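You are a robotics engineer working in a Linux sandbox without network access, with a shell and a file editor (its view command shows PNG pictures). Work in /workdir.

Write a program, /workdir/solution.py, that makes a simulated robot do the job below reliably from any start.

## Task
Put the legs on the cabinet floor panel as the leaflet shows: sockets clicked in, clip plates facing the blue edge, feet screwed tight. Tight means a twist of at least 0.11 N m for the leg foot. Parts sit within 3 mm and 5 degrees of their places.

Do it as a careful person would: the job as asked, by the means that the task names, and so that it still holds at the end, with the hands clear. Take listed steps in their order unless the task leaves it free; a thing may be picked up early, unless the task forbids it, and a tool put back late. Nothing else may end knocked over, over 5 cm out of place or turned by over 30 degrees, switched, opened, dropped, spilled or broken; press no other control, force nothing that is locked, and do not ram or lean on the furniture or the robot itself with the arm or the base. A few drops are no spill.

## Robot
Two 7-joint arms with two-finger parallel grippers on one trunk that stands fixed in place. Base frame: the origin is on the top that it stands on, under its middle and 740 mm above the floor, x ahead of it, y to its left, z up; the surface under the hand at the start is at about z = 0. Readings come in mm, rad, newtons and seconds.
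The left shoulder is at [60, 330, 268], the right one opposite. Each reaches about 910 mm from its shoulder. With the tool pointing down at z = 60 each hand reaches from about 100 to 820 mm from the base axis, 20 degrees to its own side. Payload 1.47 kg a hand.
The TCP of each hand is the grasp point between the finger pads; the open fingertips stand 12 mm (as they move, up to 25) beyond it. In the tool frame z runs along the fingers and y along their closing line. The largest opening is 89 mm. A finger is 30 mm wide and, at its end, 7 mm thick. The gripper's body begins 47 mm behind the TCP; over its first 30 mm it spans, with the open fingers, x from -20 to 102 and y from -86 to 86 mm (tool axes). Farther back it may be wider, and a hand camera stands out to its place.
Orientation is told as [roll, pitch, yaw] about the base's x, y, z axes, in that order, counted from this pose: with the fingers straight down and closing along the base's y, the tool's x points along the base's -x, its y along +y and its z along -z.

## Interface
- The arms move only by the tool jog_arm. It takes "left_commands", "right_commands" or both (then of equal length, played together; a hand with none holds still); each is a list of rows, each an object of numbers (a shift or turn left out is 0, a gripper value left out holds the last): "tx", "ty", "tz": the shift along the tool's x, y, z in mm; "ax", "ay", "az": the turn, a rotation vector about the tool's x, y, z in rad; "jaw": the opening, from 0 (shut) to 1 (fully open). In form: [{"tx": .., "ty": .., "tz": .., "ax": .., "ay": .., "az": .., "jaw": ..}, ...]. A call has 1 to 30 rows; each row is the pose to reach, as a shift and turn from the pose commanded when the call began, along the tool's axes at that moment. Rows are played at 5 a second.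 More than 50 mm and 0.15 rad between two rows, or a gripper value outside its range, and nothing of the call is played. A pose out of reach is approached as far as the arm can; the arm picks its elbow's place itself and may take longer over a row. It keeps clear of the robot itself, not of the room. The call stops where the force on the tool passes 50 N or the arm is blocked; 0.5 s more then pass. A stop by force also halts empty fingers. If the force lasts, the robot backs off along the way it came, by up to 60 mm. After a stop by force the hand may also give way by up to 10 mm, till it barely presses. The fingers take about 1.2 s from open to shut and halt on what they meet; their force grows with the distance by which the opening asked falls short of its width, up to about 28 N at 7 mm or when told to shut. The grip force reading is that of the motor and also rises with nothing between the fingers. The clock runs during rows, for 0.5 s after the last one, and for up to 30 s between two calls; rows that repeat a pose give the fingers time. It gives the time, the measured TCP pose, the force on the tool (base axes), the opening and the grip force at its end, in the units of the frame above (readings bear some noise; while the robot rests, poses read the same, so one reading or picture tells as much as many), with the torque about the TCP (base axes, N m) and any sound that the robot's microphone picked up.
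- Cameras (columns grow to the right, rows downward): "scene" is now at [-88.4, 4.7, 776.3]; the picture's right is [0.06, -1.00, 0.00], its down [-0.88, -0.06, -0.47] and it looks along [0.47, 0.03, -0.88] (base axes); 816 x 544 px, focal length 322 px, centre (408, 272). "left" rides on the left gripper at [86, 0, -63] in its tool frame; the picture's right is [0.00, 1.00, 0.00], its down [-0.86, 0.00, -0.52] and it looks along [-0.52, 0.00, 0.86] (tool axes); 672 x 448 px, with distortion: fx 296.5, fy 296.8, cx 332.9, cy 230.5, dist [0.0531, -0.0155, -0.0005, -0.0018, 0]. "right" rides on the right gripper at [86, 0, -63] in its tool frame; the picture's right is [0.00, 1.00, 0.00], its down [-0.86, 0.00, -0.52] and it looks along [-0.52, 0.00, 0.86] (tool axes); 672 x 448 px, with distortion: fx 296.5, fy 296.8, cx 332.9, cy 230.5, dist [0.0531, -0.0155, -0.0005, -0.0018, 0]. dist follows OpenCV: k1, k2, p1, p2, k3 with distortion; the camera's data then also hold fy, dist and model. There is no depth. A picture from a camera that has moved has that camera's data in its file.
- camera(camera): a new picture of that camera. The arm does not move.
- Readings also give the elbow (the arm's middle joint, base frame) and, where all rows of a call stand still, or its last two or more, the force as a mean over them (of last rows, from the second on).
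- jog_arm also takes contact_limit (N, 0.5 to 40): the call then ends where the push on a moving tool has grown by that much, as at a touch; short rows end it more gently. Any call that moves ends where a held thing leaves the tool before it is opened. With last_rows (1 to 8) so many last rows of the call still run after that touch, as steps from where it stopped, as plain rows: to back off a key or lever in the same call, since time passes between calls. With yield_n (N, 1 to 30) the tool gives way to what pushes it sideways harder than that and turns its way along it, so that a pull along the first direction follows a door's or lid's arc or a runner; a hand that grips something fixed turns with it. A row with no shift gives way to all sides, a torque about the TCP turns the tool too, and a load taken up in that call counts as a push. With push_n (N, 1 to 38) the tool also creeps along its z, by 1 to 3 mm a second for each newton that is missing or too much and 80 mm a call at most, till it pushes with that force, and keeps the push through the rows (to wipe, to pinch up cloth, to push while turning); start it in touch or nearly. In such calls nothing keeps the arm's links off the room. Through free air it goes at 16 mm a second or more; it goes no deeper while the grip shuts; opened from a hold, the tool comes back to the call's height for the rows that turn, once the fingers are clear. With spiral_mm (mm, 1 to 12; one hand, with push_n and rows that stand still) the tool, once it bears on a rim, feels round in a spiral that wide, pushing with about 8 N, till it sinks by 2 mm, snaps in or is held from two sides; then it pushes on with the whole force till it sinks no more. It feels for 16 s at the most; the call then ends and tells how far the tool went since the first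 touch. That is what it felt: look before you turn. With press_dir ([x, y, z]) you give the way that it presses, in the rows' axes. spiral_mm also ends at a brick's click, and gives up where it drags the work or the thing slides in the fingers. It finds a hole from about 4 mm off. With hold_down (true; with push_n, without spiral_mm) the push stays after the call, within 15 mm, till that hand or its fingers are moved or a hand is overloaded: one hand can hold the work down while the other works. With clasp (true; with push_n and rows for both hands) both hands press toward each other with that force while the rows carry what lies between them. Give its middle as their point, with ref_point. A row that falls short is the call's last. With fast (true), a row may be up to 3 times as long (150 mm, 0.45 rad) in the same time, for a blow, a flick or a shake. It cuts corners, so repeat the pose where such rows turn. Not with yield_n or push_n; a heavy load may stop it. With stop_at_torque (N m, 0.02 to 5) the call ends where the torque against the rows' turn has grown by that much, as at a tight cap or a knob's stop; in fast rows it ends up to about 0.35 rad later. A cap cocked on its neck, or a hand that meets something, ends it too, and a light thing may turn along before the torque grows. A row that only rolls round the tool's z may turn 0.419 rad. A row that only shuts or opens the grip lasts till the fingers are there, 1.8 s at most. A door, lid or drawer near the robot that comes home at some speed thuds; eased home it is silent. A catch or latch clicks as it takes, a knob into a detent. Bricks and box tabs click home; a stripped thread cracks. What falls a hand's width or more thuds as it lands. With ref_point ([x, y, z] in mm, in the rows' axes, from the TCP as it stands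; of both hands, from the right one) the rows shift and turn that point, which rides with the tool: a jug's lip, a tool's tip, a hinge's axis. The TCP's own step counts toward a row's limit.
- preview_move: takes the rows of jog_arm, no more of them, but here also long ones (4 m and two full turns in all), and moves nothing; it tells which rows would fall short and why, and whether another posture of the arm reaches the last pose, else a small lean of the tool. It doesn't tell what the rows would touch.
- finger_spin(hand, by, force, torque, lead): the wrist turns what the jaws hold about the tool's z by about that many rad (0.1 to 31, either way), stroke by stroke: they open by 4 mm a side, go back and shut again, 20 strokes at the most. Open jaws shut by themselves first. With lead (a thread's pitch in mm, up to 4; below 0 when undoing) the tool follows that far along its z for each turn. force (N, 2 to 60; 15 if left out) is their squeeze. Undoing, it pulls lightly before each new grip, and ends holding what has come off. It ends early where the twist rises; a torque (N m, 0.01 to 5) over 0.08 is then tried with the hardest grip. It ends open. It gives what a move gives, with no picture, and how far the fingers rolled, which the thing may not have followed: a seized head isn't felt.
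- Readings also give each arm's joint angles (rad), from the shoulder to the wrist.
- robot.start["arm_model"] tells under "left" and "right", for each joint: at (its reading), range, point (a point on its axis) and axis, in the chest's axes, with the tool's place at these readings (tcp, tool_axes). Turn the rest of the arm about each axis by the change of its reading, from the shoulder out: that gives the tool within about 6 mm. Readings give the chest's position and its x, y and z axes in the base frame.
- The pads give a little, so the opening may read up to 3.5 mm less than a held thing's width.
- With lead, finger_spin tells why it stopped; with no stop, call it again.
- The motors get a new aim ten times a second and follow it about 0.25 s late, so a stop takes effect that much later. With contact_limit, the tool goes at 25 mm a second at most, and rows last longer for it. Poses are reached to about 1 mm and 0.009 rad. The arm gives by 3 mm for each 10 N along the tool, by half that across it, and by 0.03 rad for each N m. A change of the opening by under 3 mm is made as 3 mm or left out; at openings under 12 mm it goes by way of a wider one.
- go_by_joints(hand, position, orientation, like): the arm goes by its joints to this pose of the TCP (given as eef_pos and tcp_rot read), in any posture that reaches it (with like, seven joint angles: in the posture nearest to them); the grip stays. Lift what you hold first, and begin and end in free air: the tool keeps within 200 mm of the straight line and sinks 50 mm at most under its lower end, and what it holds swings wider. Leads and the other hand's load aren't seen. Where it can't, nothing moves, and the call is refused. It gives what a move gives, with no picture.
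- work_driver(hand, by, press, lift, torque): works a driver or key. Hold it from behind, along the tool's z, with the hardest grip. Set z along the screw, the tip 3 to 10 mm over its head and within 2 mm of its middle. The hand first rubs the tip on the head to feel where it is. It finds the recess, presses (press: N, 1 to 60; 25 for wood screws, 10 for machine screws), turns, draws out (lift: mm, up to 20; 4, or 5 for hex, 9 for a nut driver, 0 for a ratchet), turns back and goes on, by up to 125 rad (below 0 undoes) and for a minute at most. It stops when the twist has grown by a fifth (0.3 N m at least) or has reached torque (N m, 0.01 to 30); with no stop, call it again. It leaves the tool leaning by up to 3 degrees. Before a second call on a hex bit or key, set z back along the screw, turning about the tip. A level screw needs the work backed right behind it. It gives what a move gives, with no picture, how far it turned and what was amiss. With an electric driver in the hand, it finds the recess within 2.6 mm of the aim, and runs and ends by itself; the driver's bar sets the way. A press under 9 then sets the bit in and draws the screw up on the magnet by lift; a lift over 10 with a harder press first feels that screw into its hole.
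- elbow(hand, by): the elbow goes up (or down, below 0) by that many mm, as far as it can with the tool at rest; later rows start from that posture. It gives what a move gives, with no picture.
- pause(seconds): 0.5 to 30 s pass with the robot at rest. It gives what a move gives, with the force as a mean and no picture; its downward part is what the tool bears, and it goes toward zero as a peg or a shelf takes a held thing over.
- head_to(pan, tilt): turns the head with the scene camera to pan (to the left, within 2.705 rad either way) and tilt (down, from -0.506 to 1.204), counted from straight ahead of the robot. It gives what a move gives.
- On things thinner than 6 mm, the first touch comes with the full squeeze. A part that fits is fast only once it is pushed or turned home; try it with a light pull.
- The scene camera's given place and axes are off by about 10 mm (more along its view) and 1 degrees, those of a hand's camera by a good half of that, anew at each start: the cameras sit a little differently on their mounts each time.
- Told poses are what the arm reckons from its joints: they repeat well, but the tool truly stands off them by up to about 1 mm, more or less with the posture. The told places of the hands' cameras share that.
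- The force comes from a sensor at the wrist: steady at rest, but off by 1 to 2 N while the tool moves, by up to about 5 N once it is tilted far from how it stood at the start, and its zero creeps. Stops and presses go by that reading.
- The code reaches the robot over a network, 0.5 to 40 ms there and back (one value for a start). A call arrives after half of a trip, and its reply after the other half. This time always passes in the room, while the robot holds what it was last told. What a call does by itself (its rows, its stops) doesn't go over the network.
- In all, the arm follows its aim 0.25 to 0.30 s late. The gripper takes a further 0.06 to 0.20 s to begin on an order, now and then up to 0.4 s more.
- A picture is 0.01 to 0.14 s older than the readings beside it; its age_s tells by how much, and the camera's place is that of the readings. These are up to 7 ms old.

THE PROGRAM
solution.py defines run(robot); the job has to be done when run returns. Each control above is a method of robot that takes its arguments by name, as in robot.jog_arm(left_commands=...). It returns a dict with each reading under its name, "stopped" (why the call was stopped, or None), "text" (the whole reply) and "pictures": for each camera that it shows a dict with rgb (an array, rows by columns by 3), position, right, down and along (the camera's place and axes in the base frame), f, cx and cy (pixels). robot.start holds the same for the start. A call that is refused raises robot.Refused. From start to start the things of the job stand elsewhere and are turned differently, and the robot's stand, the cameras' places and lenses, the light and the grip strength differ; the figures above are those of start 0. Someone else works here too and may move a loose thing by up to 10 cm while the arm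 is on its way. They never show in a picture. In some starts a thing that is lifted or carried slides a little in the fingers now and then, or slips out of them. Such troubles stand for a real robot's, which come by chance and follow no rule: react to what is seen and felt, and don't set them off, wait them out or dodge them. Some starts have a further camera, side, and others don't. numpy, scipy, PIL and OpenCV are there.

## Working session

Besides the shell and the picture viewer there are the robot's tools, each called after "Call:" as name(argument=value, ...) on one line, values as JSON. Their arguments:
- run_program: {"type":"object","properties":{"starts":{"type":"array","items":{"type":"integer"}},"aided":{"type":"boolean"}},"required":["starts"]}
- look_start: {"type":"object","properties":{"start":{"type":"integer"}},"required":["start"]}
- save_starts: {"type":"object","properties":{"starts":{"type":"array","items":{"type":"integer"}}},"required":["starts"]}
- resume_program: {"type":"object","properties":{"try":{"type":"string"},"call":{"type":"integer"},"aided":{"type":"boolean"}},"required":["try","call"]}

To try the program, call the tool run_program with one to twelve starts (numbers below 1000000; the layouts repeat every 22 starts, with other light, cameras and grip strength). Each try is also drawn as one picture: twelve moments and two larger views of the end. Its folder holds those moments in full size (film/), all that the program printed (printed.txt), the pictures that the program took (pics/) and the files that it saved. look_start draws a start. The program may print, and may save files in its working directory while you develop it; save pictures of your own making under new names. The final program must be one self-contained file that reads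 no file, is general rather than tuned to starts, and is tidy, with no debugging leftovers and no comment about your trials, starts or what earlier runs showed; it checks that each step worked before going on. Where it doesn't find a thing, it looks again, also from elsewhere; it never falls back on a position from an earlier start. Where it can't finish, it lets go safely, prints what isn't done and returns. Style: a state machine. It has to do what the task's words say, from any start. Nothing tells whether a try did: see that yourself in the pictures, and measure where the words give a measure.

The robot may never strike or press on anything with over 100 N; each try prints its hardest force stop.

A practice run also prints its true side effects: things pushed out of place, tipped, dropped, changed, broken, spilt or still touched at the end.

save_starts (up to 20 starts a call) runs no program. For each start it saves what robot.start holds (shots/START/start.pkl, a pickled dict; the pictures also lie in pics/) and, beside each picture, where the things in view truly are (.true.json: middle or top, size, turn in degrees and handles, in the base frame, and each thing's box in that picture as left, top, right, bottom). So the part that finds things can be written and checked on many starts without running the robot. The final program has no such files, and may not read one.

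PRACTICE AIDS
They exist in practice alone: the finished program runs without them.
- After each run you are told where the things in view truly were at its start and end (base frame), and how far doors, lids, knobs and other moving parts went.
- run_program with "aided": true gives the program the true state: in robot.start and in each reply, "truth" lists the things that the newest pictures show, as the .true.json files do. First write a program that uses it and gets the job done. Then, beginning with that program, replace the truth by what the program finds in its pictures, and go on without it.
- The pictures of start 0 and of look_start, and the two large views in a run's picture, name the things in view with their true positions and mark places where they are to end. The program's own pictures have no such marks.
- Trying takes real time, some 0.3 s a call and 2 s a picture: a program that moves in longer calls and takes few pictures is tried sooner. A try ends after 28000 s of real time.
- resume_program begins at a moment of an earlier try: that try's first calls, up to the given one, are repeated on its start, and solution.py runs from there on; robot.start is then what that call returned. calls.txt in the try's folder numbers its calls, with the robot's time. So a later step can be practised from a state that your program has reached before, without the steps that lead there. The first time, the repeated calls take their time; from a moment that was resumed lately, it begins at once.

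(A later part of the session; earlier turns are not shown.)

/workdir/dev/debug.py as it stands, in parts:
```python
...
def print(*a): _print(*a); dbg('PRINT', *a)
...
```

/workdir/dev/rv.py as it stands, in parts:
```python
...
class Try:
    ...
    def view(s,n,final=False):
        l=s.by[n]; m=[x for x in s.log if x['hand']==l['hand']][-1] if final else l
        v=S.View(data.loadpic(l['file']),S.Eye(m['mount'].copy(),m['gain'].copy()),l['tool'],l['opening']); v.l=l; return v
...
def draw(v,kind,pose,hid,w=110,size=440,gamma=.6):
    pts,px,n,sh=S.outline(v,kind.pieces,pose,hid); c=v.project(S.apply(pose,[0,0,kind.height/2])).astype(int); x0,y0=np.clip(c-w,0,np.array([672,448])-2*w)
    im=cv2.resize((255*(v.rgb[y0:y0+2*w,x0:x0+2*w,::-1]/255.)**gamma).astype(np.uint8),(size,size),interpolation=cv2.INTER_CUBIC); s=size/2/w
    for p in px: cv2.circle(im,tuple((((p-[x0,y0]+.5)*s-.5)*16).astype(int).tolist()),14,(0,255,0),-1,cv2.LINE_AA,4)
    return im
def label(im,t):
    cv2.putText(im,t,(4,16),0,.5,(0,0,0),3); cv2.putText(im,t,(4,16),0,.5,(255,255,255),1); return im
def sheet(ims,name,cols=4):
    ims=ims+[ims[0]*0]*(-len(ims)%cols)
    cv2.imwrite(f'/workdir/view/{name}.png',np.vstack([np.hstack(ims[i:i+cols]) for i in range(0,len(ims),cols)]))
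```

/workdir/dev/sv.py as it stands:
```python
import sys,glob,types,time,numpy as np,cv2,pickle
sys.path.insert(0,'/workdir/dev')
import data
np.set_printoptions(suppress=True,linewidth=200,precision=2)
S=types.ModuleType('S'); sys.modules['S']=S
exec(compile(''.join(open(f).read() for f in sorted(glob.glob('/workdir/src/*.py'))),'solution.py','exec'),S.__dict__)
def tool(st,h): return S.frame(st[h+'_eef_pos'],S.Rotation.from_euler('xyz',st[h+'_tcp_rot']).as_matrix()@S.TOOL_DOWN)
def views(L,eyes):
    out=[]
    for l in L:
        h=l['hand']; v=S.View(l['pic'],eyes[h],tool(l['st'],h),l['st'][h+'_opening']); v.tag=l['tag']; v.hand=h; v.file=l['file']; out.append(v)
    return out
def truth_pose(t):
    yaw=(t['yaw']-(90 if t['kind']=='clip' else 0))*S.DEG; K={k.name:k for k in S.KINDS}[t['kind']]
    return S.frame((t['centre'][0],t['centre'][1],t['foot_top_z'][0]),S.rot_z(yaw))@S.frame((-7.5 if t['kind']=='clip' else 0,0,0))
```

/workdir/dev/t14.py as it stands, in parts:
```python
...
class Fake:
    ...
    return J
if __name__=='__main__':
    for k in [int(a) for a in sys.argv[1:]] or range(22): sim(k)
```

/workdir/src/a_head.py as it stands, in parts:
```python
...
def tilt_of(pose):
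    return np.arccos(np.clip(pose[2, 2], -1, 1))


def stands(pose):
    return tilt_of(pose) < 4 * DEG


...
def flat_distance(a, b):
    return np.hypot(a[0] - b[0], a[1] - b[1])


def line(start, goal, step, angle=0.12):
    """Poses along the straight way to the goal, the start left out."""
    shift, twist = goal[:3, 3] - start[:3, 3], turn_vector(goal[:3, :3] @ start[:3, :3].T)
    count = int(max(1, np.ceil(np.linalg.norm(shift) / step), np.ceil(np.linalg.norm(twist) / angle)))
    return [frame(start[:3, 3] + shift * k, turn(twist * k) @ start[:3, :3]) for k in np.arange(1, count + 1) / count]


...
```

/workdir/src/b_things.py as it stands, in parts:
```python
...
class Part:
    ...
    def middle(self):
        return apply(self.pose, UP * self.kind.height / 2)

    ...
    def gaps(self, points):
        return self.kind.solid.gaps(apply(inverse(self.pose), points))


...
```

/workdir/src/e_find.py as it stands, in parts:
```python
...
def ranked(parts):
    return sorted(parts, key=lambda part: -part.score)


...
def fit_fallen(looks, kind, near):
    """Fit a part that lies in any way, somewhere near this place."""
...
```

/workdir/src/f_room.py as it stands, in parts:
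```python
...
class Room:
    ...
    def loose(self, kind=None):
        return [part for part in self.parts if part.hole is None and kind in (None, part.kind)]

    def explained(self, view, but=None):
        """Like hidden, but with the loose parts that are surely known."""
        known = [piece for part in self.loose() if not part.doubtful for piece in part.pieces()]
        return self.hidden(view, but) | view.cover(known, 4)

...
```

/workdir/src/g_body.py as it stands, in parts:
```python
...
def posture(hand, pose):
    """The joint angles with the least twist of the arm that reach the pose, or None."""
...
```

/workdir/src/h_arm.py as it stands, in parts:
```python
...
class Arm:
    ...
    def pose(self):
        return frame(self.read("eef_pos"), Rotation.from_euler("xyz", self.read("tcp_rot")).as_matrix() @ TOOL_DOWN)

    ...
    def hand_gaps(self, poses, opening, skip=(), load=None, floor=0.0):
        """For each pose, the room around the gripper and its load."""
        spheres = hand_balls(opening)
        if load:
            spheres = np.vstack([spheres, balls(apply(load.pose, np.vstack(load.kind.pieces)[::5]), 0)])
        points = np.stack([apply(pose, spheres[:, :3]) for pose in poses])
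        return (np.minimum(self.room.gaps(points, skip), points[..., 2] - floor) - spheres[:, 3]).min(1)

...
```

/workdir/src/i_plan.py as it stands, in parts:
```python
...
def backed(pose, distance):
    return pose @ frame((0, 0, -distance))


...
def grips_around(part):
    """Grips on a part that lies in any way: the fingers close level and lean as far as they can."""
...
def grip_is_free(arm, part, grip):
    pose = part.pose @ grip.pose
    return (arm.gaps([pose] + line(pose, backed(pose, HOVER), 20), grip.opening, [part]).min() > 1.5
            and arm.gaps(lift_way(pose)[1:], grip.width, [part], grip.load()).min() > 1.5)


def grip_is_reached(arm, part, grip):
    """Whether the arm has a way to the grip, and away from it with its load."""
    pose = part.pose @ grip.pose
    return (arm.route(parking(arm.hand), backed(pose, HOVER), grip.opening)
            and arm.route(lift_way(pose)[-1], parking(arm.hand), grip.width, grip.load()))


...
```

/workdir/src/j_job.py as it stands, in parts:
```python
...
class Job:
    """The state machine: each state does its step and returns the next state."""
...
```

Call:
run_program(starts=[7,8,9,10,11,12,14,15], aided=true)

```text
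start 7: the program ran to its end; ended at 1993 s after 1153 calls; force stops 0; side effects: none; picture: runs/028_start7/film.png
truly, at the start (base frame, mm): cabinet leg middle [520.0, 398.0, 52.0], turned -94.0 degrees; toe kick clip middle [637.0, 418.0, 10.0], turned 129.0 degrees; cabinet leg middle [455.0, -351.0, 52.0], turned 34.0 degrees; toe kick clip middle [79.0, -231.0, 10.0], turned 143.0 degrees; cabinet leg middle [416.0, 450.0, 52.0], turned -150.0 degrees; cabinet leg middle [614.0, -319.0, 52.0], turned 69.0 degrees; leg socket middle [190.0, 275.0, 18.0], turned 7.0 degrees; leg foot middle [98.0, 34.0, 19.0], turned -85.0 degrees; leg socket middle [303.0, -182.0, 18.0], turned -36.0 degrees; leg foot middle [204.0, -248.0, 19.0], turned 25.0 degrees; leg socket middle [329.0, 571.0, 18.0], turned -139.0 degrees; leg foot middle [322.0, 452.0, 19.0], turned 143.0 degrees; leg socket middle [514.0, -182.0, 18.0], turned -20.0 degrees; leg foot middle [343.0, -293.0, 19.0], turned 52.0 degrees; leaflet middle [615.0, 88.0, 133.0], turned -92.0 degrees
truly, at the end (base frame, mm): cabinet leg middle [275.0, 210.0, 78.0], turned -141.0 degrees; toe kick clip middle [269.0, 210.0, 53.0], turned -90.0 degrees; cabinet leg middle [445.0, -70.0, 78.0], turned 170.0 degrees; toe kick clip middle [269.0, -70.0, 53.0], turned 90.0 degrees; cabinet leg middle [445.0, 210.0, 78.0], turned -10.0 degrees; cabinet leg middle [275.0, -70.0, 78.0], turned 158.0 degrees; leg socket middle [445.0, 210.0, 26.0], turned -98.0 degrees; leg foot middle [275.0, -70.0, 125.0], turned -56.0 degrees; leg socket middle [445.0, -70.0, 26.0], turned 82.0 degrees; leg foot middle [445.0, 210.0, 125.0], turned -112.0 degrees; leg socket middle [275.0, 210.0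, 26.0], turned 131.0 degrees; leg foot middle [275.0, 210.0, 125.0], turned 55.0 degrees; leg socket middle [275.0, -70.0, 26.0], turned 69.0 degrees; leg foot middle [445.0, -70.0, 125.0], turned 41.0 degrees
Setback: the socket slipped out of the fingers
Setback: the leg slipped out of the fingers
Setback: the clip slipped out of the fingers
Setback: the foot slipped out of the fingers
All parts are fitted.

start 8: the program ran to its end; ended at 429 s after 245 calls; force stops 0; side effects: none; picture: runs/028_start8/film.png
truly, at the start (base frame, mm): cabinet leg middle [578.0, 497.0, 52.0], turned 105.0 degrees; toe kick clip middle [258.0, 510.0, 10.0], turned -5.0 degrees; cabinet leg middle [531.0, -253.0, 52.0], turned 169.0 degrees; toe kick clip middle [214.0, -371.0, 10.0], turned -179.0 degrees; cabinet leg middle [419.0, 309.0, 52.0], turned 97.0 degrees; cabinet leg middle [618.0, -209.0, 52.0], turned -121.0 degrees; leg socket middle [425.0, 498.0, 18.0], turned 24.0 degrees; leg foot middle [190.0, 113.0, 19.0], turned -111.0 degrees; leg foot middle [212.0, -284.0, 19.0], turned 100.0 degrees; leg socket middle [322.0, 352.0, 18.0], turned -91.0 degrees; leg foot middle [221.0, 315.0, 19.0], turned -105.0 degrees; leg socket middle [301.0, -270.0, 18.0], turned -64.0 degrees; leg foot middle [502.0, -385.0, 19.0], turned -111.0 degrees; leaflet middle [612.0, 50.0, 133.0], turned -88.0 degrees
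truly, at the end (base frame, mm): toe kick clip middle [258.0, 510.0, 10.0], turned -5.0 degrees; cabinet leg middle [531.0, -253.0, 52.0], turned 169.0 degrees; toe kick clip middle [214.0, -371.0, 10.0], turned -179.0 degrees; cabinet leg middle [419.0, 309.0, 52.0], turned 97.0 degrees; cabinet leg middle [618.0, -209.0, 52.0], turned -121.0 degrees; leg socket middle [357.0, 75.0, 46.0], turned 83.0 degrees; leg foot middle [190.0, 113.0, 19.0], turned -111.0 degrees; leg socket middle [137.0, -419.0, 18.0], turned -91.0 degrees; leg foot middle [212.0, -284.0, 19.0], turned 100.0 degrees; leg socket middle [321.0, 353.0, 18.0], turned -91.0 degrees; leg foot middle [221.0, 315.0, 19.0], turned -105.0 degrees; leg socket middle [275.0, -70.0, 26.0], turned 24.0 degrees; leg foot middle [502.0, -385.0, 19.0], turned -111.0 degrees; leaflet middle [612.0, 50.0, 133.0], turned -88.0 degrees
Setback: the socket slipped out of the fingers
Setback: the socket slipped out of the fingers
Traceback (most recent call last):
  File "solution.py", line 2096, in run
    try: _run(robot)
         ~~~~^^^^^^^
  File "solution.py", line 2033, in run
    Job(robot).run()
    ~~~~~~~~~~~~~~^^
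  File "solution.py", line 1565, in run
    state = state()
  File "solution.py", line 2051, in g
    if before: before(self, *a, **k)
               ~~~~~~^^^^^^^^^^^^^^^
  File "solution.py", line 2082, in before
    if name == 'choose': dbg('  loose', [(p.kind.name[0], *_r(p.pose[:2,3], 0), round(float(p.score), 1), *(['?'] * p.doubtful), *([f't{tilt_of(p.pose)/DEG:.0f}'] * (not stands(p.pose)))) for p in self.room.loose()])
                                                                                                            ~~~~~~^~~~~~~~~~~~
TypeError: can't multiply sequence by non-int of type 'numpy.bool'

start 9: the program ran to its end; ended at 843 s after 534 calls; force stops 0; side effects: none; picture: runs/028_start9/film.png
truly, at the start (base frame, mm): cabinet leg middle [198.0, 393.0, 52.0], turned -123.0 degrees; toe kick clip middle [33.0, 100.0, 10.0], turned 111.0 degrees; cabinet leg middle [351.0, -199.0, 53.0], turned 75.0 degrees; toe kick clip middle [243.0, -236.0, 10.0], turned 66.0 degrees; cabinet leg middle [251.0, 252.0, 52.0], turned 171.0 degrees; cabinet leg middle [365.0, -457.0, 52.0], turned -69.0 degrees; leg socket middle [406.0, 269.0, 18.0], turned -64.0 degrees; leg foot middle [242.0, 484.0, 19.0], turned -122.0 degrees; leg foot middle [11.0, -175.0, 19.0], turned -79.0 degrees; leg socket middle [505.0, 492.0, 18.0], turned 138.0 degrees; leg foot middle [67.0, 197.0, 19.0], turned -131.0 degrees; leg socket middle [453.0, -301.0, 18.0], turned -110.0 degrees; leg foot middle [372.0, -346.0, 19.0], turned 91.0 degrees; leaflet middle [570.0, 19.0, 133.0], turned -87.0 degrees
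truly, at the end (base frame, mm): cabinet leg middle [198.0, 393.0, 52.0], turned -123.0 degrees; toe kick clip middle [33.0, 100.0, 10.0], turned 111.0 degrees; cabinet leg middle [395.0, 160.0, 78.0], turned 29.0 degrees; toe kick clip middle [237.0, -235.0, 10.0], turned 69.0 degrees; cabinet leg middle [225.0, 159.0, 78.0], turned 138.0 degrees; cabinet leg middle [270.0, -293.0, 19.0], turned 166.0 degrees; leg socket middle [395.0, 160.0, 26.0], turned 118.0 degrees; leg foot middle [242.0, 484.0, 19.0], turned -122.0 degrees; leg socket middle [395.0, -120.0, 26.0], turned -127.0 degrees; leg foot middle [11.0, -175.0, 19.0], turned -79.0 degrees; leg socket middle [225.0, 160.0, 26.0], turned -132.0 degrees; leg foot middle [67.0, 197.0, 19.0], turned -131.0 degrees; leg socket middle [225.0, -120.0, 26.0], turned -15.0 degrees; leg foot middle [376.0, -351.0, 19.0], turned 97.0 degrees; leaflet middle [570.0, 19.0, 133.0], turned -87.0 degrees
Setback: the socket slipped out of the fingers
Setback: the socket slipped out of the fingers
Setback: the leg did not go in
Setback: the leg did not go in
Setback: the leg did not go in
Setback: the leg slipped out of the fingers
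Traceback (most recent call last):
  File "solution.py", line 2096, in run
    try: _run(robot)
         ~~~~^^^^^^^
  File "solution.py", line 2033, in run
    Job(robot).run()
    ~~~~~~~~~~~~~~^^
  File "solution.py", line 1565, in run
    state = state()
  File "solution.py", line 2051, in g
    if before: before(self, *a, **k)
               ~~~~~~^^^^^^^^^^^^^^^
  File "solution.py", line 2082, in before
    if name == 'choose': dbg('  loose', [(p.kind.name[0], *_r(p.pose[:2,3], 0), round(float(p.score), 1), *(['?'] * p.doubtful), *([f't{tilt_of(p.pose)/DEG:.0f}'] * (not stands(p.pose)))) for p in self.room.loose()])
                                                                                                            ~~~~~~^~~~~~~~~~~~
TypeError: can't multiply sequence by non-int of type 'numpy.bool'

start 10: the program ran to its end; ended at 675 s after 427 calls; force stops 0; side effects: none; picture: runs/028_start10/film.png
truly, at the start (base frame, mm): cabinet leg middle [479.0, 289.0, 52.0], turned 28.0 degrees; toe kick clip middle [447.0, 419.0, 10.0], turned -119.0 degrees; cabinet leg middle [553.0, -209.0, 52.0], turned -60.0 degrees; toe kick clip middle [200.0, -284.0, 10.0], turned 20.0 degrees; cabinet leg middle [556.0, 350.0, 52.0], turned 142.0 degrees; cabinet leg middle [284.0, -168.0, 52.0], turned -94.0 degrees; leg socket middle [429.0, 551.0, 18.0], turned 109.0 degrees; leg foot middle [636.0, 502.0, 19.0], turned -99.0 degrees; leg socket middle [551.0, -296.0, 18.0], turned -34.0 degrees; leg foot middle [311.0, -293.0, 19.0], turned 96.0 degrees; leg foot middle [285.0, 359.0, 19.0], turned -45.0 degrees; leg socket middle [456.0, -430.0, 18.0], turned -97.0 degrees; leg foot middle [305.0, -410.0, 19.0], turned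 20.0 degrees; leaflet middle [629.0, 70.0, 133.0], turned -90.0 degrees
truly, at the end (base frame, mm): cabinet leg middle [479.0, 289.0, 52.0], turned 28.0 degrees; toe kick clip middle [447.0, 419.0, 10.0], turned -119.0 degrees; cabinet leg middle [553.0, -209.0, 52.0], turned -60.0 degrees; toe kick clip middle [200.0, -284.0, 10.0], turned 20.0 degrees; cabinet leg middle [556.0, 350.0, 52.0], turned 142.0 degrees; cabinet leg middle [284.0, -168.0, 52.0], turned -94.0 degrees; leg socket middle [275.0, 210.0, 26.0], turned 19.0 degrees; leg foot middle [636.0, 502.0, 19.0], turned -99.0 degrees; leg socket middle [445.0, -70.0, 26.0], turned 56.0 degrees; leg foot middle [311.0, -293.0, 19.0], turned 96.0 degrees; leg socket middle [298.0, 323.0, 28.0], turned 9.0 degrees; leg foot middle [281.0, 364.0, 19.0], turned -45.0 degrees; leg socket middle [275.0, -70.0, 26.0], turned -7.0 degrees; leg foot middle [305.0, -410.0, 19.0], turned 20.0 degrees
Setback: the socket slipped out of the fingers
Not done: socket 3, leg 1, leg 2, leg 3, leg 4, clip 1, clip 2, foot 1, foot 2, foot 3, foot 4

start 11: the program ran to its end; ended at 606 s after 366 calls; force stops 0; side effects: none; picture: runs/028_start11/film.png
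truly, at the start (base frame, mm): cabinet leg middle [383.0, 615.0, 52.0], turned 101.0 degrees; toe kick clip middle [165.0, 398.0, 10.0], turned 128.0 degrees; cabinet leg middle [324.0, -237.0, 52.0], turned -45.0 degrees; toe kick clip middle [55.0, -132.0, 10.0], turned 94.0 degrees; cabinet leg middle [182.0, 552.0, 52.0], turned 80.0 degrees; cabinet leg middle [53.0, -204.0, 52.0], turned -85.0 degrees; leg socket middle [292.0, 568.0, 18.0], turned -23.0 degrees; leg foot middle [53.0, 228.0, 19.0], turned -119.0 degrees; leg socket middle [231.0, -320.0, 18.0], turned -106.0 degrees; leg foot middle [144.0, -68.0, 19.0], turned -55.0 degrees; leg socket middle [540.0, 462.0, 18.0], turned -110.0 degrees; leg foot middle [72.0, 432.0, 19.0], turned 33.0 degrees; leg socket middle [240.0, -168.0, 18.0], turned -82.0 degrees; leg foot middle [411.0, -185.0, 19.0], turned -70.0 degrees; leaflet middle [525.0, 131.0, 133.0], turned -93.0 degrees
truly, at the end (base frame, mm): cabinet leg middle [383.0, 615.0, 52.0], turned 101.0 degrees; toe kick clip middle [165.0, 398.0, 10.0], turned 128.0 degrees; cabinet leg middle [324.0, -237.0, 52.0], turned -45.0 degrees; toe kick clip middle [55.0, -132.0, 10.0], turned 94.0 degrees; cabinet leg middle [53.0, -204.0, 52.0], turned -85.0 degrees; leg socket middle [292.0, 568.0, 18.0], turned -23.0 degrees; leg foot middle [53.0, 228.0, 19.0], turned -119.0 degrees; leg socket middle [231.0, -320.0, 18.0], turned -106.0 degrees; leg foot middle [144.0, -68.0, 19.0], turned -55.0 degrees; leg socket middle [540.0, 462.0, 18.0], turned -110.0 degrees; leg foot middle [72.0, 432.0, 19.0], turned 33.0 degrees; leg socket middle [264.0, 165.0, 37.0], turned -44.0 degrees; leg foot middle [411.0, -185.0, 19.0], turned -70.0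 degrees; leaflet middle [525.0, 131.0, 133.0], turned -93.0 degrees
Setback: the socket slipped out of the fingers
Setback: go_by_joints was refused: it found no way there; nothing moved
Setback: the socket did not go in
Setback: the socket did not go in
Setback: the socket did not go in
Traceback (most recent call last):
  File "solution.py", line 2096, in run
    try: _run(robot)
         ~~~~^^^^^^^
  File "solution.py", line 2033, in run
    Job(robot).run()
    ~~~~~~~~~~~~~~^^
  File "solution.py", line 1565, in run
    state = state()
  File "solution.py", line 2051, in g
    if before: before(self, *a, **k)
               ~~~~~~^^^^^^^^^^^^^^^
  File "solution.py", line 2082, in before
    if name == 'choose': dbg('  loose', [(p.kind.name[0], *_r(p.pose[:2,3], 0), round(float(p.score), 1), *(['?'] * p.doubtful), *([f't{tilt_of(p.pose)/DEG:.0f}'] * (not stands(p.pose)))) for p in self.room.loose()])
                                                                                                            ~~~~~~^~~~~~~~~~~~
TypeError: can't multiply sequence by non-int of type 'numpy.bool'

start 12: the program ran to its end; ended at 484 s after 297 calls; force stops 0; side effects: none; picture: runs/028_start12/film.png
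truly, at the start (base frame, mm): cabinet leg middle [352.0, 261.0, 52.0], turned -71.0 degrees; toe kick clip middle [358.0, 380.0, 10.0], turned 137.0 degrees; cabinet leg middle [386.0, -309.0, 52.0], turned 82.0 degrees; toe kick clip middle [265.0, -389.0, 10.0], turned -69.0 degrees; cabinet leg middle [603.0, 336.0, 52.0], turned -25.0 degrees; cabinet leg middle [86.0, -197.0, 52.0], turned -142.0 degrees; leg socket middle [111.0, 492.0, 18.0], turned 129.0 degrees; leg foot middle [139.0, 181.0, 19.0], turned -44.0 degrees; leg socket middle [286.0, -484.0, 18.0], turned -10.0 degrees; leg foot middle [182.0, -211.0, 19.0], turned 166.0 degrees; leg socket middle [519.0, 452.0, 18.0], turned 101.0 degrees; leg foot middle [182.0, 364.0, 19.0], turned 69.0 degrees; leg socket middle [289.0, -278.0, 18.0], turned -170.0 degrees; leg foot middle [421.0, -420.0, 19.0], turned 27.0 degrees; leaflet middle [578.0, 41.0, 133.0], turned -89.0 degrees
truly, at the end (base frame, mm): cabinet leg middle [352.0, 261.0, 52.0], turned -71.0 degrees; toe kick clip middle [358.0, 380.0, 10.0], turned 137.0 degrees; cabinet leg middle [386.0, -309.0, 52.0], turned 82.0 degrees; toe kick clip middle [265.0, -389.0, 10.0], turned -69.0 degrees; cabinet leg middle [603.0, 336.0, 52.0], turned -25.0 degrees; cabinet leg middle [86.0, -197.0, 52.0], turned -142.0 degrees; leg socket middle [475.0, 121.0, 30.0], turned -75.0 degrees; leg foot middle [139.0, 181.0, 19.0], turned -44.0 degrees; leg socket middle [225.0, -120.0, 26.0], turned 75.0 degrees; leg foot middle [182.0, -211.0, 19.0], turned 166.0 degrees; leg socket middle [225.0, 160.0, 26.0], turned 154.0 degrees; leg foot middle [182.0, 364.0, 19.0], turned 69.0 degrees; leg socket middle [395.0, -120.0, 26.0], turned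 -80.0 degrees; leg foot middle [421.0, -420.0, 19.0], turned 27.0 degrees; leaflet middle [579.0, 41.0, 133.0], turned -90.0 degrees
Setback: the socket slipped out of the fingers
Setback: the socket slipped out of the fingers
Traceback (most recent call last):
  File "solution.py", line 2096, in run
    try: _run(robot)
         ~~~~^^^^^^^
  File "solution.py", line 2033, in run
    Job(robot).run()
    ~~~~~~~~~~~~~~^^
  File "solution.py", line 1565, in run
    state = state()
  File "solution.py", line 2051, in g
    if before: before(self, *a, **k)
               ~~~~~~^^^^^^^^^^^^^^^
  File "solution.py", line 2082, in before
    if name == 'choose': dbg('  loose', [(p.kind.name[0], *_r(p.pose[:2,3], 0), round(float(p.score), 1), *(['?'] * p.doubtful), *([f't{tilt_of(p.pose)/DEG:.0f}'] * (not stands(p.pose)))) for p in self.room.loose()])
                                                                                                            ~~~~~~^~~~~~~~~~~~
TypeError: can't multiply sequence by non-int of type 'numpy.bool'

start 14: the program ran to its end; ended at 1914 s after 1072 calls; force stops 0; side effects: none; picture: runs/028_start14/film.png
truly, at the start (base frame, mm): cabinet leg middle [39.0, 488.0, 52.0], turned 120.0 degrees; toe kick clip middle [71.0, 216.0, 10.0], turned -94.0 degrees; cabinet leg middle [69.0, -180.0, 52.0], turned 35.0 degrees; toe kick clip middle [124.0, -71.0, 10.0], turned -103.0 degrees; cabinet leg middle [476.0, 481.0, 52.0], turned -159.0 degrees; cabinet leg middle [295.0, -411.0, 52.0], turned 110.0 degrees; leg socket middle [241.0, 437.0, 18.0], turned 71.0 degrees; leg foot middle [178.0, 561.0, 19.0], turned -137.0 degrees; leg socket middle [269.0, -140.0, 18.0], turned -60.0 degrees;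 leg foot middle [386.0, -299.0, 19.0], turned -16.0 degrees; leg socket middle [307.0, 543.0, 18.0], turned -2.0 degrees; leg foot middle [410.0, 377.0, 19.0], turned 150.0 degrees; leg socket middle [435.0, -165.0, 18.0], turned -37.0 degrees; leg foot middle [186.0, -325.0, 19.0], turned 126.0 degrees; leaflet middle [562.0, 131.0, 133.0], turned -90.0 degrees
truly, at the end (base frame, mm): cabinet leg middle [395.0, -20.0, 78.0], turned -21.0 degrees; toe kick clip middle [219.0, 260.0, 53.0], turned -89.0 degrees; cabinet leg middle [225.0, 260.0, 78.0], turned 133.0 degrees; toe kick clip middle [219.0, -20.0, 53.0], turned 89.0 degrees; cabinet leg middle [395.0, 260.0, 78.0], turned 86.0 degrees; cabinet leg middle [225.0, -20.0, 78.0], turned -152.0 degrees; leg socket middle [395.0, -20.0, 26.0], turned 161.0 degrees; leg foot middle [225.0, 260.0, 125.0], turned -30.0 degrees; leg socket middle [225.0, -20.0, 26.0], turned -60.0 degrees; leg foot middle [225.0, -20.0, 125.0], turned 102.0 degrees; leg socket middle [395.0, 260.0, 26.0], turned 178.0 degrees; leg foot middle [395.0, 260.0, 125.0], turned 28.0 degrees; leg socket middle [225.0, 260.0, 26.0], turned -135.0 degrees; leg foot middle [395.0, -20.0, 125.0], turned 4.0 degrees
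Setback: the socket slipped out of the fingers
Setback: the leg slipped out of the fingers
Setback: the clip slipped out of the fingers
Setback: the foot slipped out of the fingers
All parts are fitted.

start 15: the program ran to its end; ended at 1146 s after 715 calls; force stops 0; side effects: none; picture: runs/028_start15/film.png
truly, at the start (base frame, mm): cabinet leg middle [542.0, 438.0, 52.0], turned 61.0 degrees; toe kick clip middle [161.0, 235.0, 10.0], turned -54.0 degrees; cabinet leg middle [455.0, -250.0, 52.0], turned -13.0 degrees; toe kick clip middle [354.0, -286.0, 10.0], turned -77.0 degrees; cabinet leg middle [380.0, 318.0, 52.0], turned -7.0 degrees; cabinet leg middle [147.0, -227.0, 52.0], turned -98.0 degrees; leg socket middle [113.0, 61.0, 18.0], turned 20.0 degrees; leg foot middle [391.0, 423.0, 19.0], turned 29.0 degrees; leg socket middle [514.0, -509.0, 18.0], turned -60.0 degrees; leg foot middle [260.0, -442.0, 19.0], turned 170.0 degrees; leg socket middle [384.0, 229.0, 18.0], turned 63.0 degrees; leg foot middle [548.0, 261.0, 19.0], turned 143.0 degrees; leg socket middle [466.0, -371.0, 18.0], turned 34.0 degrees; leg foot middle [217.0, -329.0, 19.0], turned 68.0 degrees; leaflet middle [618.0, -98.0, 133.0], turned -92.0 degrees
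truly, at the end (base frame, mm): cabinet leg middle [275.0, 110.0, 78.0], turned -27.0 degrees; toe kick clip middle [161.0, 235.0, 10.0], turned -54.0 degrees; cabinet leg middle [445.0, 110.0, 78.0], turned -40.0 degrees; toe kick clip middle [354.0, -286.0, 10.0], turned -77.0 degrees; cabinet leg middle [531.0, 167.0, 19.0], turned 46.0 degrees; cabinet leg middle [275.0, -170.0, 78.0], turned -56.0 degrees; leg socket middle [445.0, 110.0, 26.0], turned 140.0 degrees; leg foot middle [391.0, 423.0, 19.0], turned 29.0 degrees; leg socket middle [275.0, -170.0, 26.0], turned 34.0 degrees; leg foot middle [260.0, -442.0, 19.0], turned 170.0 degrees; leg socket middle [275.0, 110.0, 26.0], turned -27.0 degrees; leg foot middle [549.0, 274.0, 19.0], turned 158.0 degrees; leg socket middle [445.0, -170.0, 26.0], turned 123.0 degrees; leg foot middle [217.0, -329.0, 19.0], turned 68.0 degrees
Setback: the socket slipped out of the fingers
Setback: the leg slipped out of the fingers
Not done: leg 4, clip 1, clip 2, foot 1, foot 2, foot 3, foot 4
```

```bash
cd /workdir; sed -i "s/\*(\['?'\] \* p.doubtful)/*(['?'] * bool(p.doubtful))/" dev/debug.py; for s in 10 15; do echo "--- $s"; f=runs/028_start$s/debug.txt; n=$(grep -n "injected" $f | tail -1 | cut -d: -f1); tail -n +$n $f | grep "^==\|PRINT\|loose" | cut -c1-420 | head -16; done
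```

```text
--- 10
PRINT injected drop socket [443.4, 205.6, 191.1]
PRINT Setback: the socket slipped out of the fingers
== recover cpu30
== search cpu30
== choose cpu35
  loose [('f', 285.0, 359.0, 1.0), ('f', 636.0, 503.0, 1.0), ('c', 453.0, 416.0, 0.7), ('l', 556.0, 350.0, 1.0), ('l', 479.0, 290.0, 1.0), ('l', 285.0, -166.0, 0.9), ('l', 553.0, -209.0, 0.8), ('f', 311.0, -293.0, 1.0), ('c', 197.0, -278.0, 0.9), ('f', 305.0, -410.0, 0.9), ('s', 298.0, 318.0, 1.0, '?')]
== inspect cpu35
== choose cpu42
  loose [('f', 285.0, 359.0, 1.0), ('f', 636.0, 503.0, 1.0), ('c', 453.0, 416.0, 0.7), ('l', 556.0, 350.0, 1.0), ('l', 479.0, 290.0, 1.0), ('l', 285.0, -166.0, 0.9), ('l', 553.0, -209.0, 0.8), ('f', 311.0, -293.0, 1.0), ('c', 197.0, -278.0, 0.9), ('f', 305.0, -410.0, 0.9), ('s', 305.0, 307.0, 0.9, 't99')]
== search cpu50
== choose cpu55
  loose [('f', 285.0, 359.0, 1.0), ('f', 636.0, 503.0, 1.0), ('c', 453.0, 416.0, 0.7), ('l', 556.0, 350.0, 1.0), ('l', 479.0, 290.0, 1.0), ('l', 285.0, -166.0, 0.9), ('l', 553.0, -209.0, 0.8), ('f', 311.0, -293.0, 1.0), ('c', 197.0, -278.0, 0.9), ('f', 305.0, -410.0, 0.9), ('s', 305.0, 307.0, 0.9, 't99')]
== search cpu63
== choose cpu68
  loose [('f', 285.0, 359.0, 1.0), ('f', 636.0, 503.0, 1.0), ('c', 453.0, 416.0, 0.7), ('l', 556.0, 350.0, 1.0), ('l', 479.0, 290.0, 1.0), ('l', 285.0, -166.0, 0.9), ('l', 553.0, -209.0, 0.8), ('f', 311.0, -293.0, 1.0), ('c', 197.0, -278.0, 0.9), ('f', 305.0, -410.0, 0.9), ('s', 305.0, 307.0, 0.9, 't99')]
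== search cpu76
--- 15
PRINT injected drop leg [440.9, 172.8, 219.0]
PRINT Setback: the leg slipped out of the fingers
== recover cpu51
== search cpu51
== choose cpu56
  loose [('f', 392.0, 423.0, 0.8), ('f', 550.0, 274.0, 1.0), ('c', 167.0, 239.0, 0.7), ('l', 148.0, -228.0, 1.0), ('f', 217.0, -331.0, 1.0), ('f', 259.0, -441.0, 1.0), ('c', 361.0, -285.0, 0.9), ('l', 456.0, -251.0, 0.7), ('s', 531.0, 166.0, 1.0, '?')]
== inspect cpu56
== choose cpu63
  loose [('f', 392.0, 423.0, 0.8), ('f', 550.0, 274.0, 1.0), ('c', 167.0, 239.0, 0.7), ('l', 148.0, -228.0, 1.0), ('f', 217.0, -331.0, 1.0), ('f', 259.0, -441.0, 1.0), ('c', 361.0, -285.0, 0.9), ('l', 456.0, -251.0, 0.7)]
== pick cpu64 left leg [456.0, -250.9, 0.0] hole 2 lean 0 room 17 op 52
== aim cpu65
== insert cpu66
== let_go cpu66
== check cpu66
== choose cpu66
  loose [('f', 392.0, 423.0, 0.8), ('f', 550.0, 274.0, 1.0), ('c', 167.0, 239.0, 0.7), ('l', 148.0, -228.0, 1.0), ('f', 218.0, -330.0, 1.0), ('f', 259.0, -441.0, 1.0), ('c', 361.0, -285.0, 0.9)]
```

```bash
cd /workdir/dev; cat > t56.py <<'EOF'
from rv import *
ims=[]
for tag in sys.argv[1:]:
    T=Try(tag); L=[l for l in T.log if l['state']=='inspect'][-3:]
    for l in L:
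        v=T.view(l['n']); im=(255*(v.rgb[:,:,::-1]/255.)**.7).astype(np.uint8)
        ims.append(label(np.ascontiguousarray(im[40:400,106:566]),f"{tag[9:]} {l['n']}"))
sheet(ims,'a',3)
EOF
python3 t56.py 028_start10 028_start15
```

```text
(no output)
```

View /workdir/view/a.png

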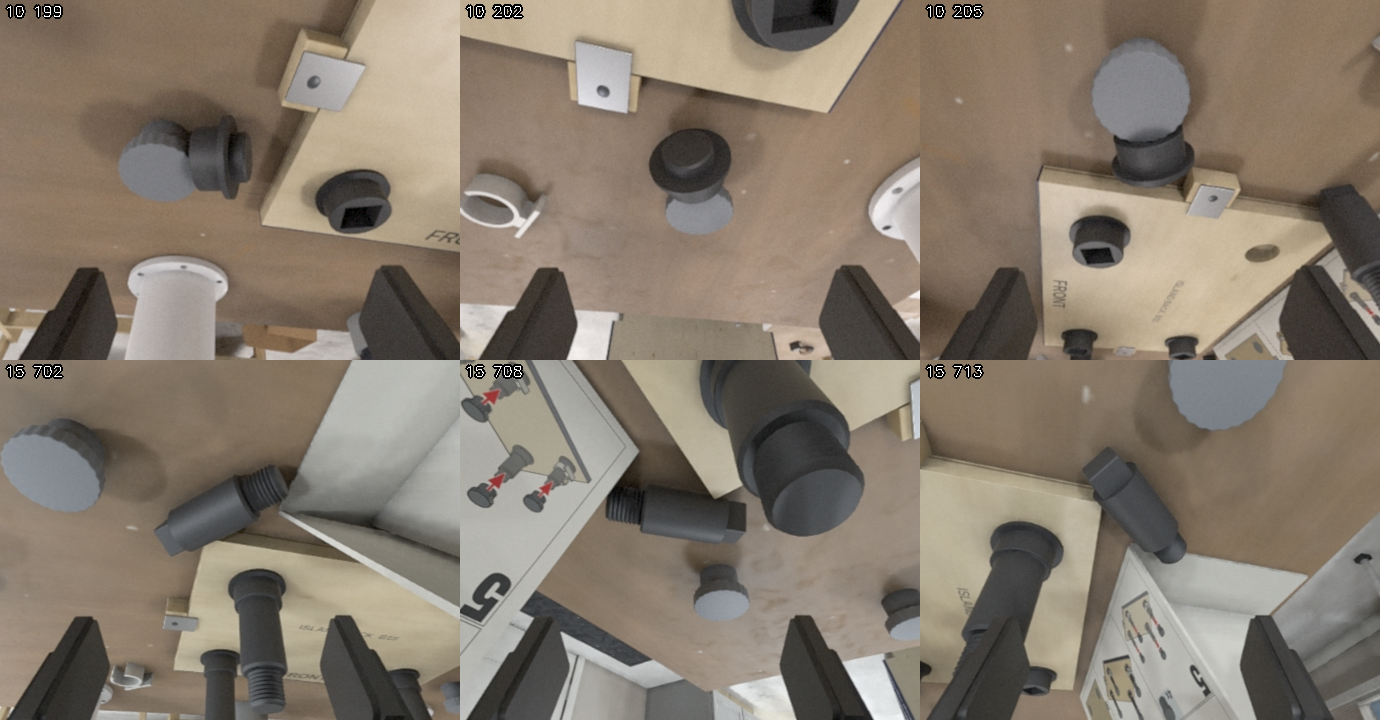

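```bash
cd /workdir/dev; f=../runs/028_start15/debug.txt; grep "^== search\|^== inspect\|loose" $f | tail -9 | cut -c1-100,200-330; cat > t57.py <<'EOF'
from rv import *
from t14 import Fake
from collections import Counter
def job_at(T,n):
    room=T.room(n); J=S.Job(Fake()); J.room=room
    for p in room.parts: p.done=p.hole is not None
    for a in J.arms: a.room=room
    return J
def reasons(J,part):
    G=S.grips_around(part); print('grips',len(G))
    for arm in J.arms:
        c=Counter()
        for g in G:
            g=S.replace(g,opening=g.width+7); pose=part.pose@g.pose
            if arm.hand_gaps([pose],g.opening,[part])[0]<=1.5: c['hand']+=1
            elif S.posture(arm.hand,pose) is None: c['ik']+=1
            elif arm.gaps([pose]+S.line(pose,S.backed(pose,S.HOVER),20),g.opening,[part]).min()<=1.5: c['approach']+=1
            elif not S.grip_is_free(arm,part,g): c['lift']+=1
            elif not S.grip_is_reached(arm,part,g): c['route']+=1
            else: c['ok']+=1
        print(arm.hand,dict(c),'best hand gap',max(arm.hand_gaps([part.pose@g.pose for g in G],g.width+7,[part]).max() for g in G[:1]).round(1))
if __name__=='__main__':
    for tag in sys.argv[1:]:
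        T=Try(tag); J=job_at(T,T.log[-1]['n'])
        for p in J.room.loose():
            if not S.stands(p.pose): print(tag,p.kind.name,p.middle().round()); reasons(J,p)
EOF
python3 t57.py 028_start10 028_start15; cat > t58.py <<'EOF'
from t57 import *
T=Try(sys.argv[1]); L=[l for l in T.log if l['state']=='inspect']; c=np.array(eval(sys.argv[2]),float); ims=[]
for i in range(0,len(L),3):
    ls=L[i:i+3]; room=T.room(ls[0]['n']); near=[p for p in room.loose() if S.flat_distance(p.middle(),c)<50]
    if not near: continue
    th=near[0]; th.doubtful=True; V=[T.view(l['n']) for l in ls]; looks=[(v,room.explained(v,th)) for v in V]
    F=[S.fit_fallen(looks,k,th.middle()) for k in S.KINDS]; f=S.ranked(F)[0]
    print([l['n'] for l in ls],th.middle().round(),[round(float(x.score),2) for x in F],f.middle().round(1),round(S.tilt_of(f.pose)/S.DEG),f.shown)
    for v,h in looks: ims.append(label(draw(v,f.kind,f.pose,h,w=130,size=300),f'{v.l["n"]}'))
    if len(ims)>=12: break
sheet(ims,'a',6)
EOF
python3 t58.py 028_start15 531,167,19
```

```text
== search cpu172
  loose [('f', 392.0, 423.0, 0.8), ('f', 549.0, 273.0, 1.0), ('c', 167.0, 239.0, 0.7), ('f', 217.0, 
== inspect cpu178
  loose [('f', 392.0, 423.0, 0.8), ('f', 549.0, 273.0, 1.0), ('c', 167.0, 239.0, 0.7), ('f', 217.0, 
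== search cpu186
  loose [('f', 392.0, 423.0, 0.8), ('f', 549.0, 273.0, 1.0), ('c', 167.0, 239.0, 0.7), ('f', 217.0, 
== inspect cpu191
  loose [('f', 392.0, 423.0, 0.8), ('f', 549.0, 273.0, 1.0), ('c', 167.0, 239.0, 0.7), ('f', 217.0, 
== search cpu199
028_start10 socket [298. 323.  28.]
grips 168
left {'hand': 53, 'ik': 48, 'lift': 67} best hand gap 17.5
right {'hand': 53, 'ik': 55, 'lift': 55, 'approach': 5} best hand gap 17.5
[288, 293, 297] [531. 166.  18.] [0.2, 0.43, 0.17, 0.13] [538.9 158.8  18.6] 91 1.0
[382, 387, 392] [530. 167.  18.] [0.17, 0.22, 0.18, 0.13] [559.3 129.6  19.4] 89 1.0
[419, 425, 429] [530. 167.  18.] [0.21, 0.22, 0.17, 0.12] [558.5 129.4  22.5] 82 1.0
[455, 460, 465] [530. 166.  18.] [0.2, 0.23, 0.16, 0.16] [541.9 118.8  23. ] 90 1.0
```

```bash
cd /workdir; ls; wc -l src/*.py; cat build.sh; ls dev | tr '\n' ' '
```

```text
__pycache__
build.sh
dev
pics
runs
shots
solution.py
src
src_v26
start0
view
  153 src/a_head.py
  126 src/b_things.py
  122 src/c_view.py
  122 src/d_panel.py
  190 src/e_find.py
  145 src/f_room.py
  122 src/g_body.py
  275 src/h_arm.py
  278 src/i_plan.py
  500 src/j_job.py
 2033 total
#!/bin/sh
cd /workdir; cat src/*.py > solution.py; [ "$1" = final ] || cat dev/debug.py >> solution.py; python3 -m py_compile solution.py && wc -l solution.py
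a.txt b.txt base.py cal.pkl cal0.npy cam.py data.py debug.py ed.py kin.py maps.py mk.sh mont.py rv.py sheet.py sv.py t1.py t10.py t11.py t12.py t13.py t14.py t15.py t16.py t17.py t18.py t19.py t2.py t20.py t3.py t30.py t31.py t32.py t33.py t34.py t35.py t36.py t4.py t40.py t41.py t42.py t43.py t44.py t45.py t46.py t47.py t5.py t50.py t51.py t52.py t53.py t54.py t55.py t56.py t57.py t58.py t6.py t7.py t8.py t9.py truth.py world.pkl x1.py x30.py x40.py x41.py 
```

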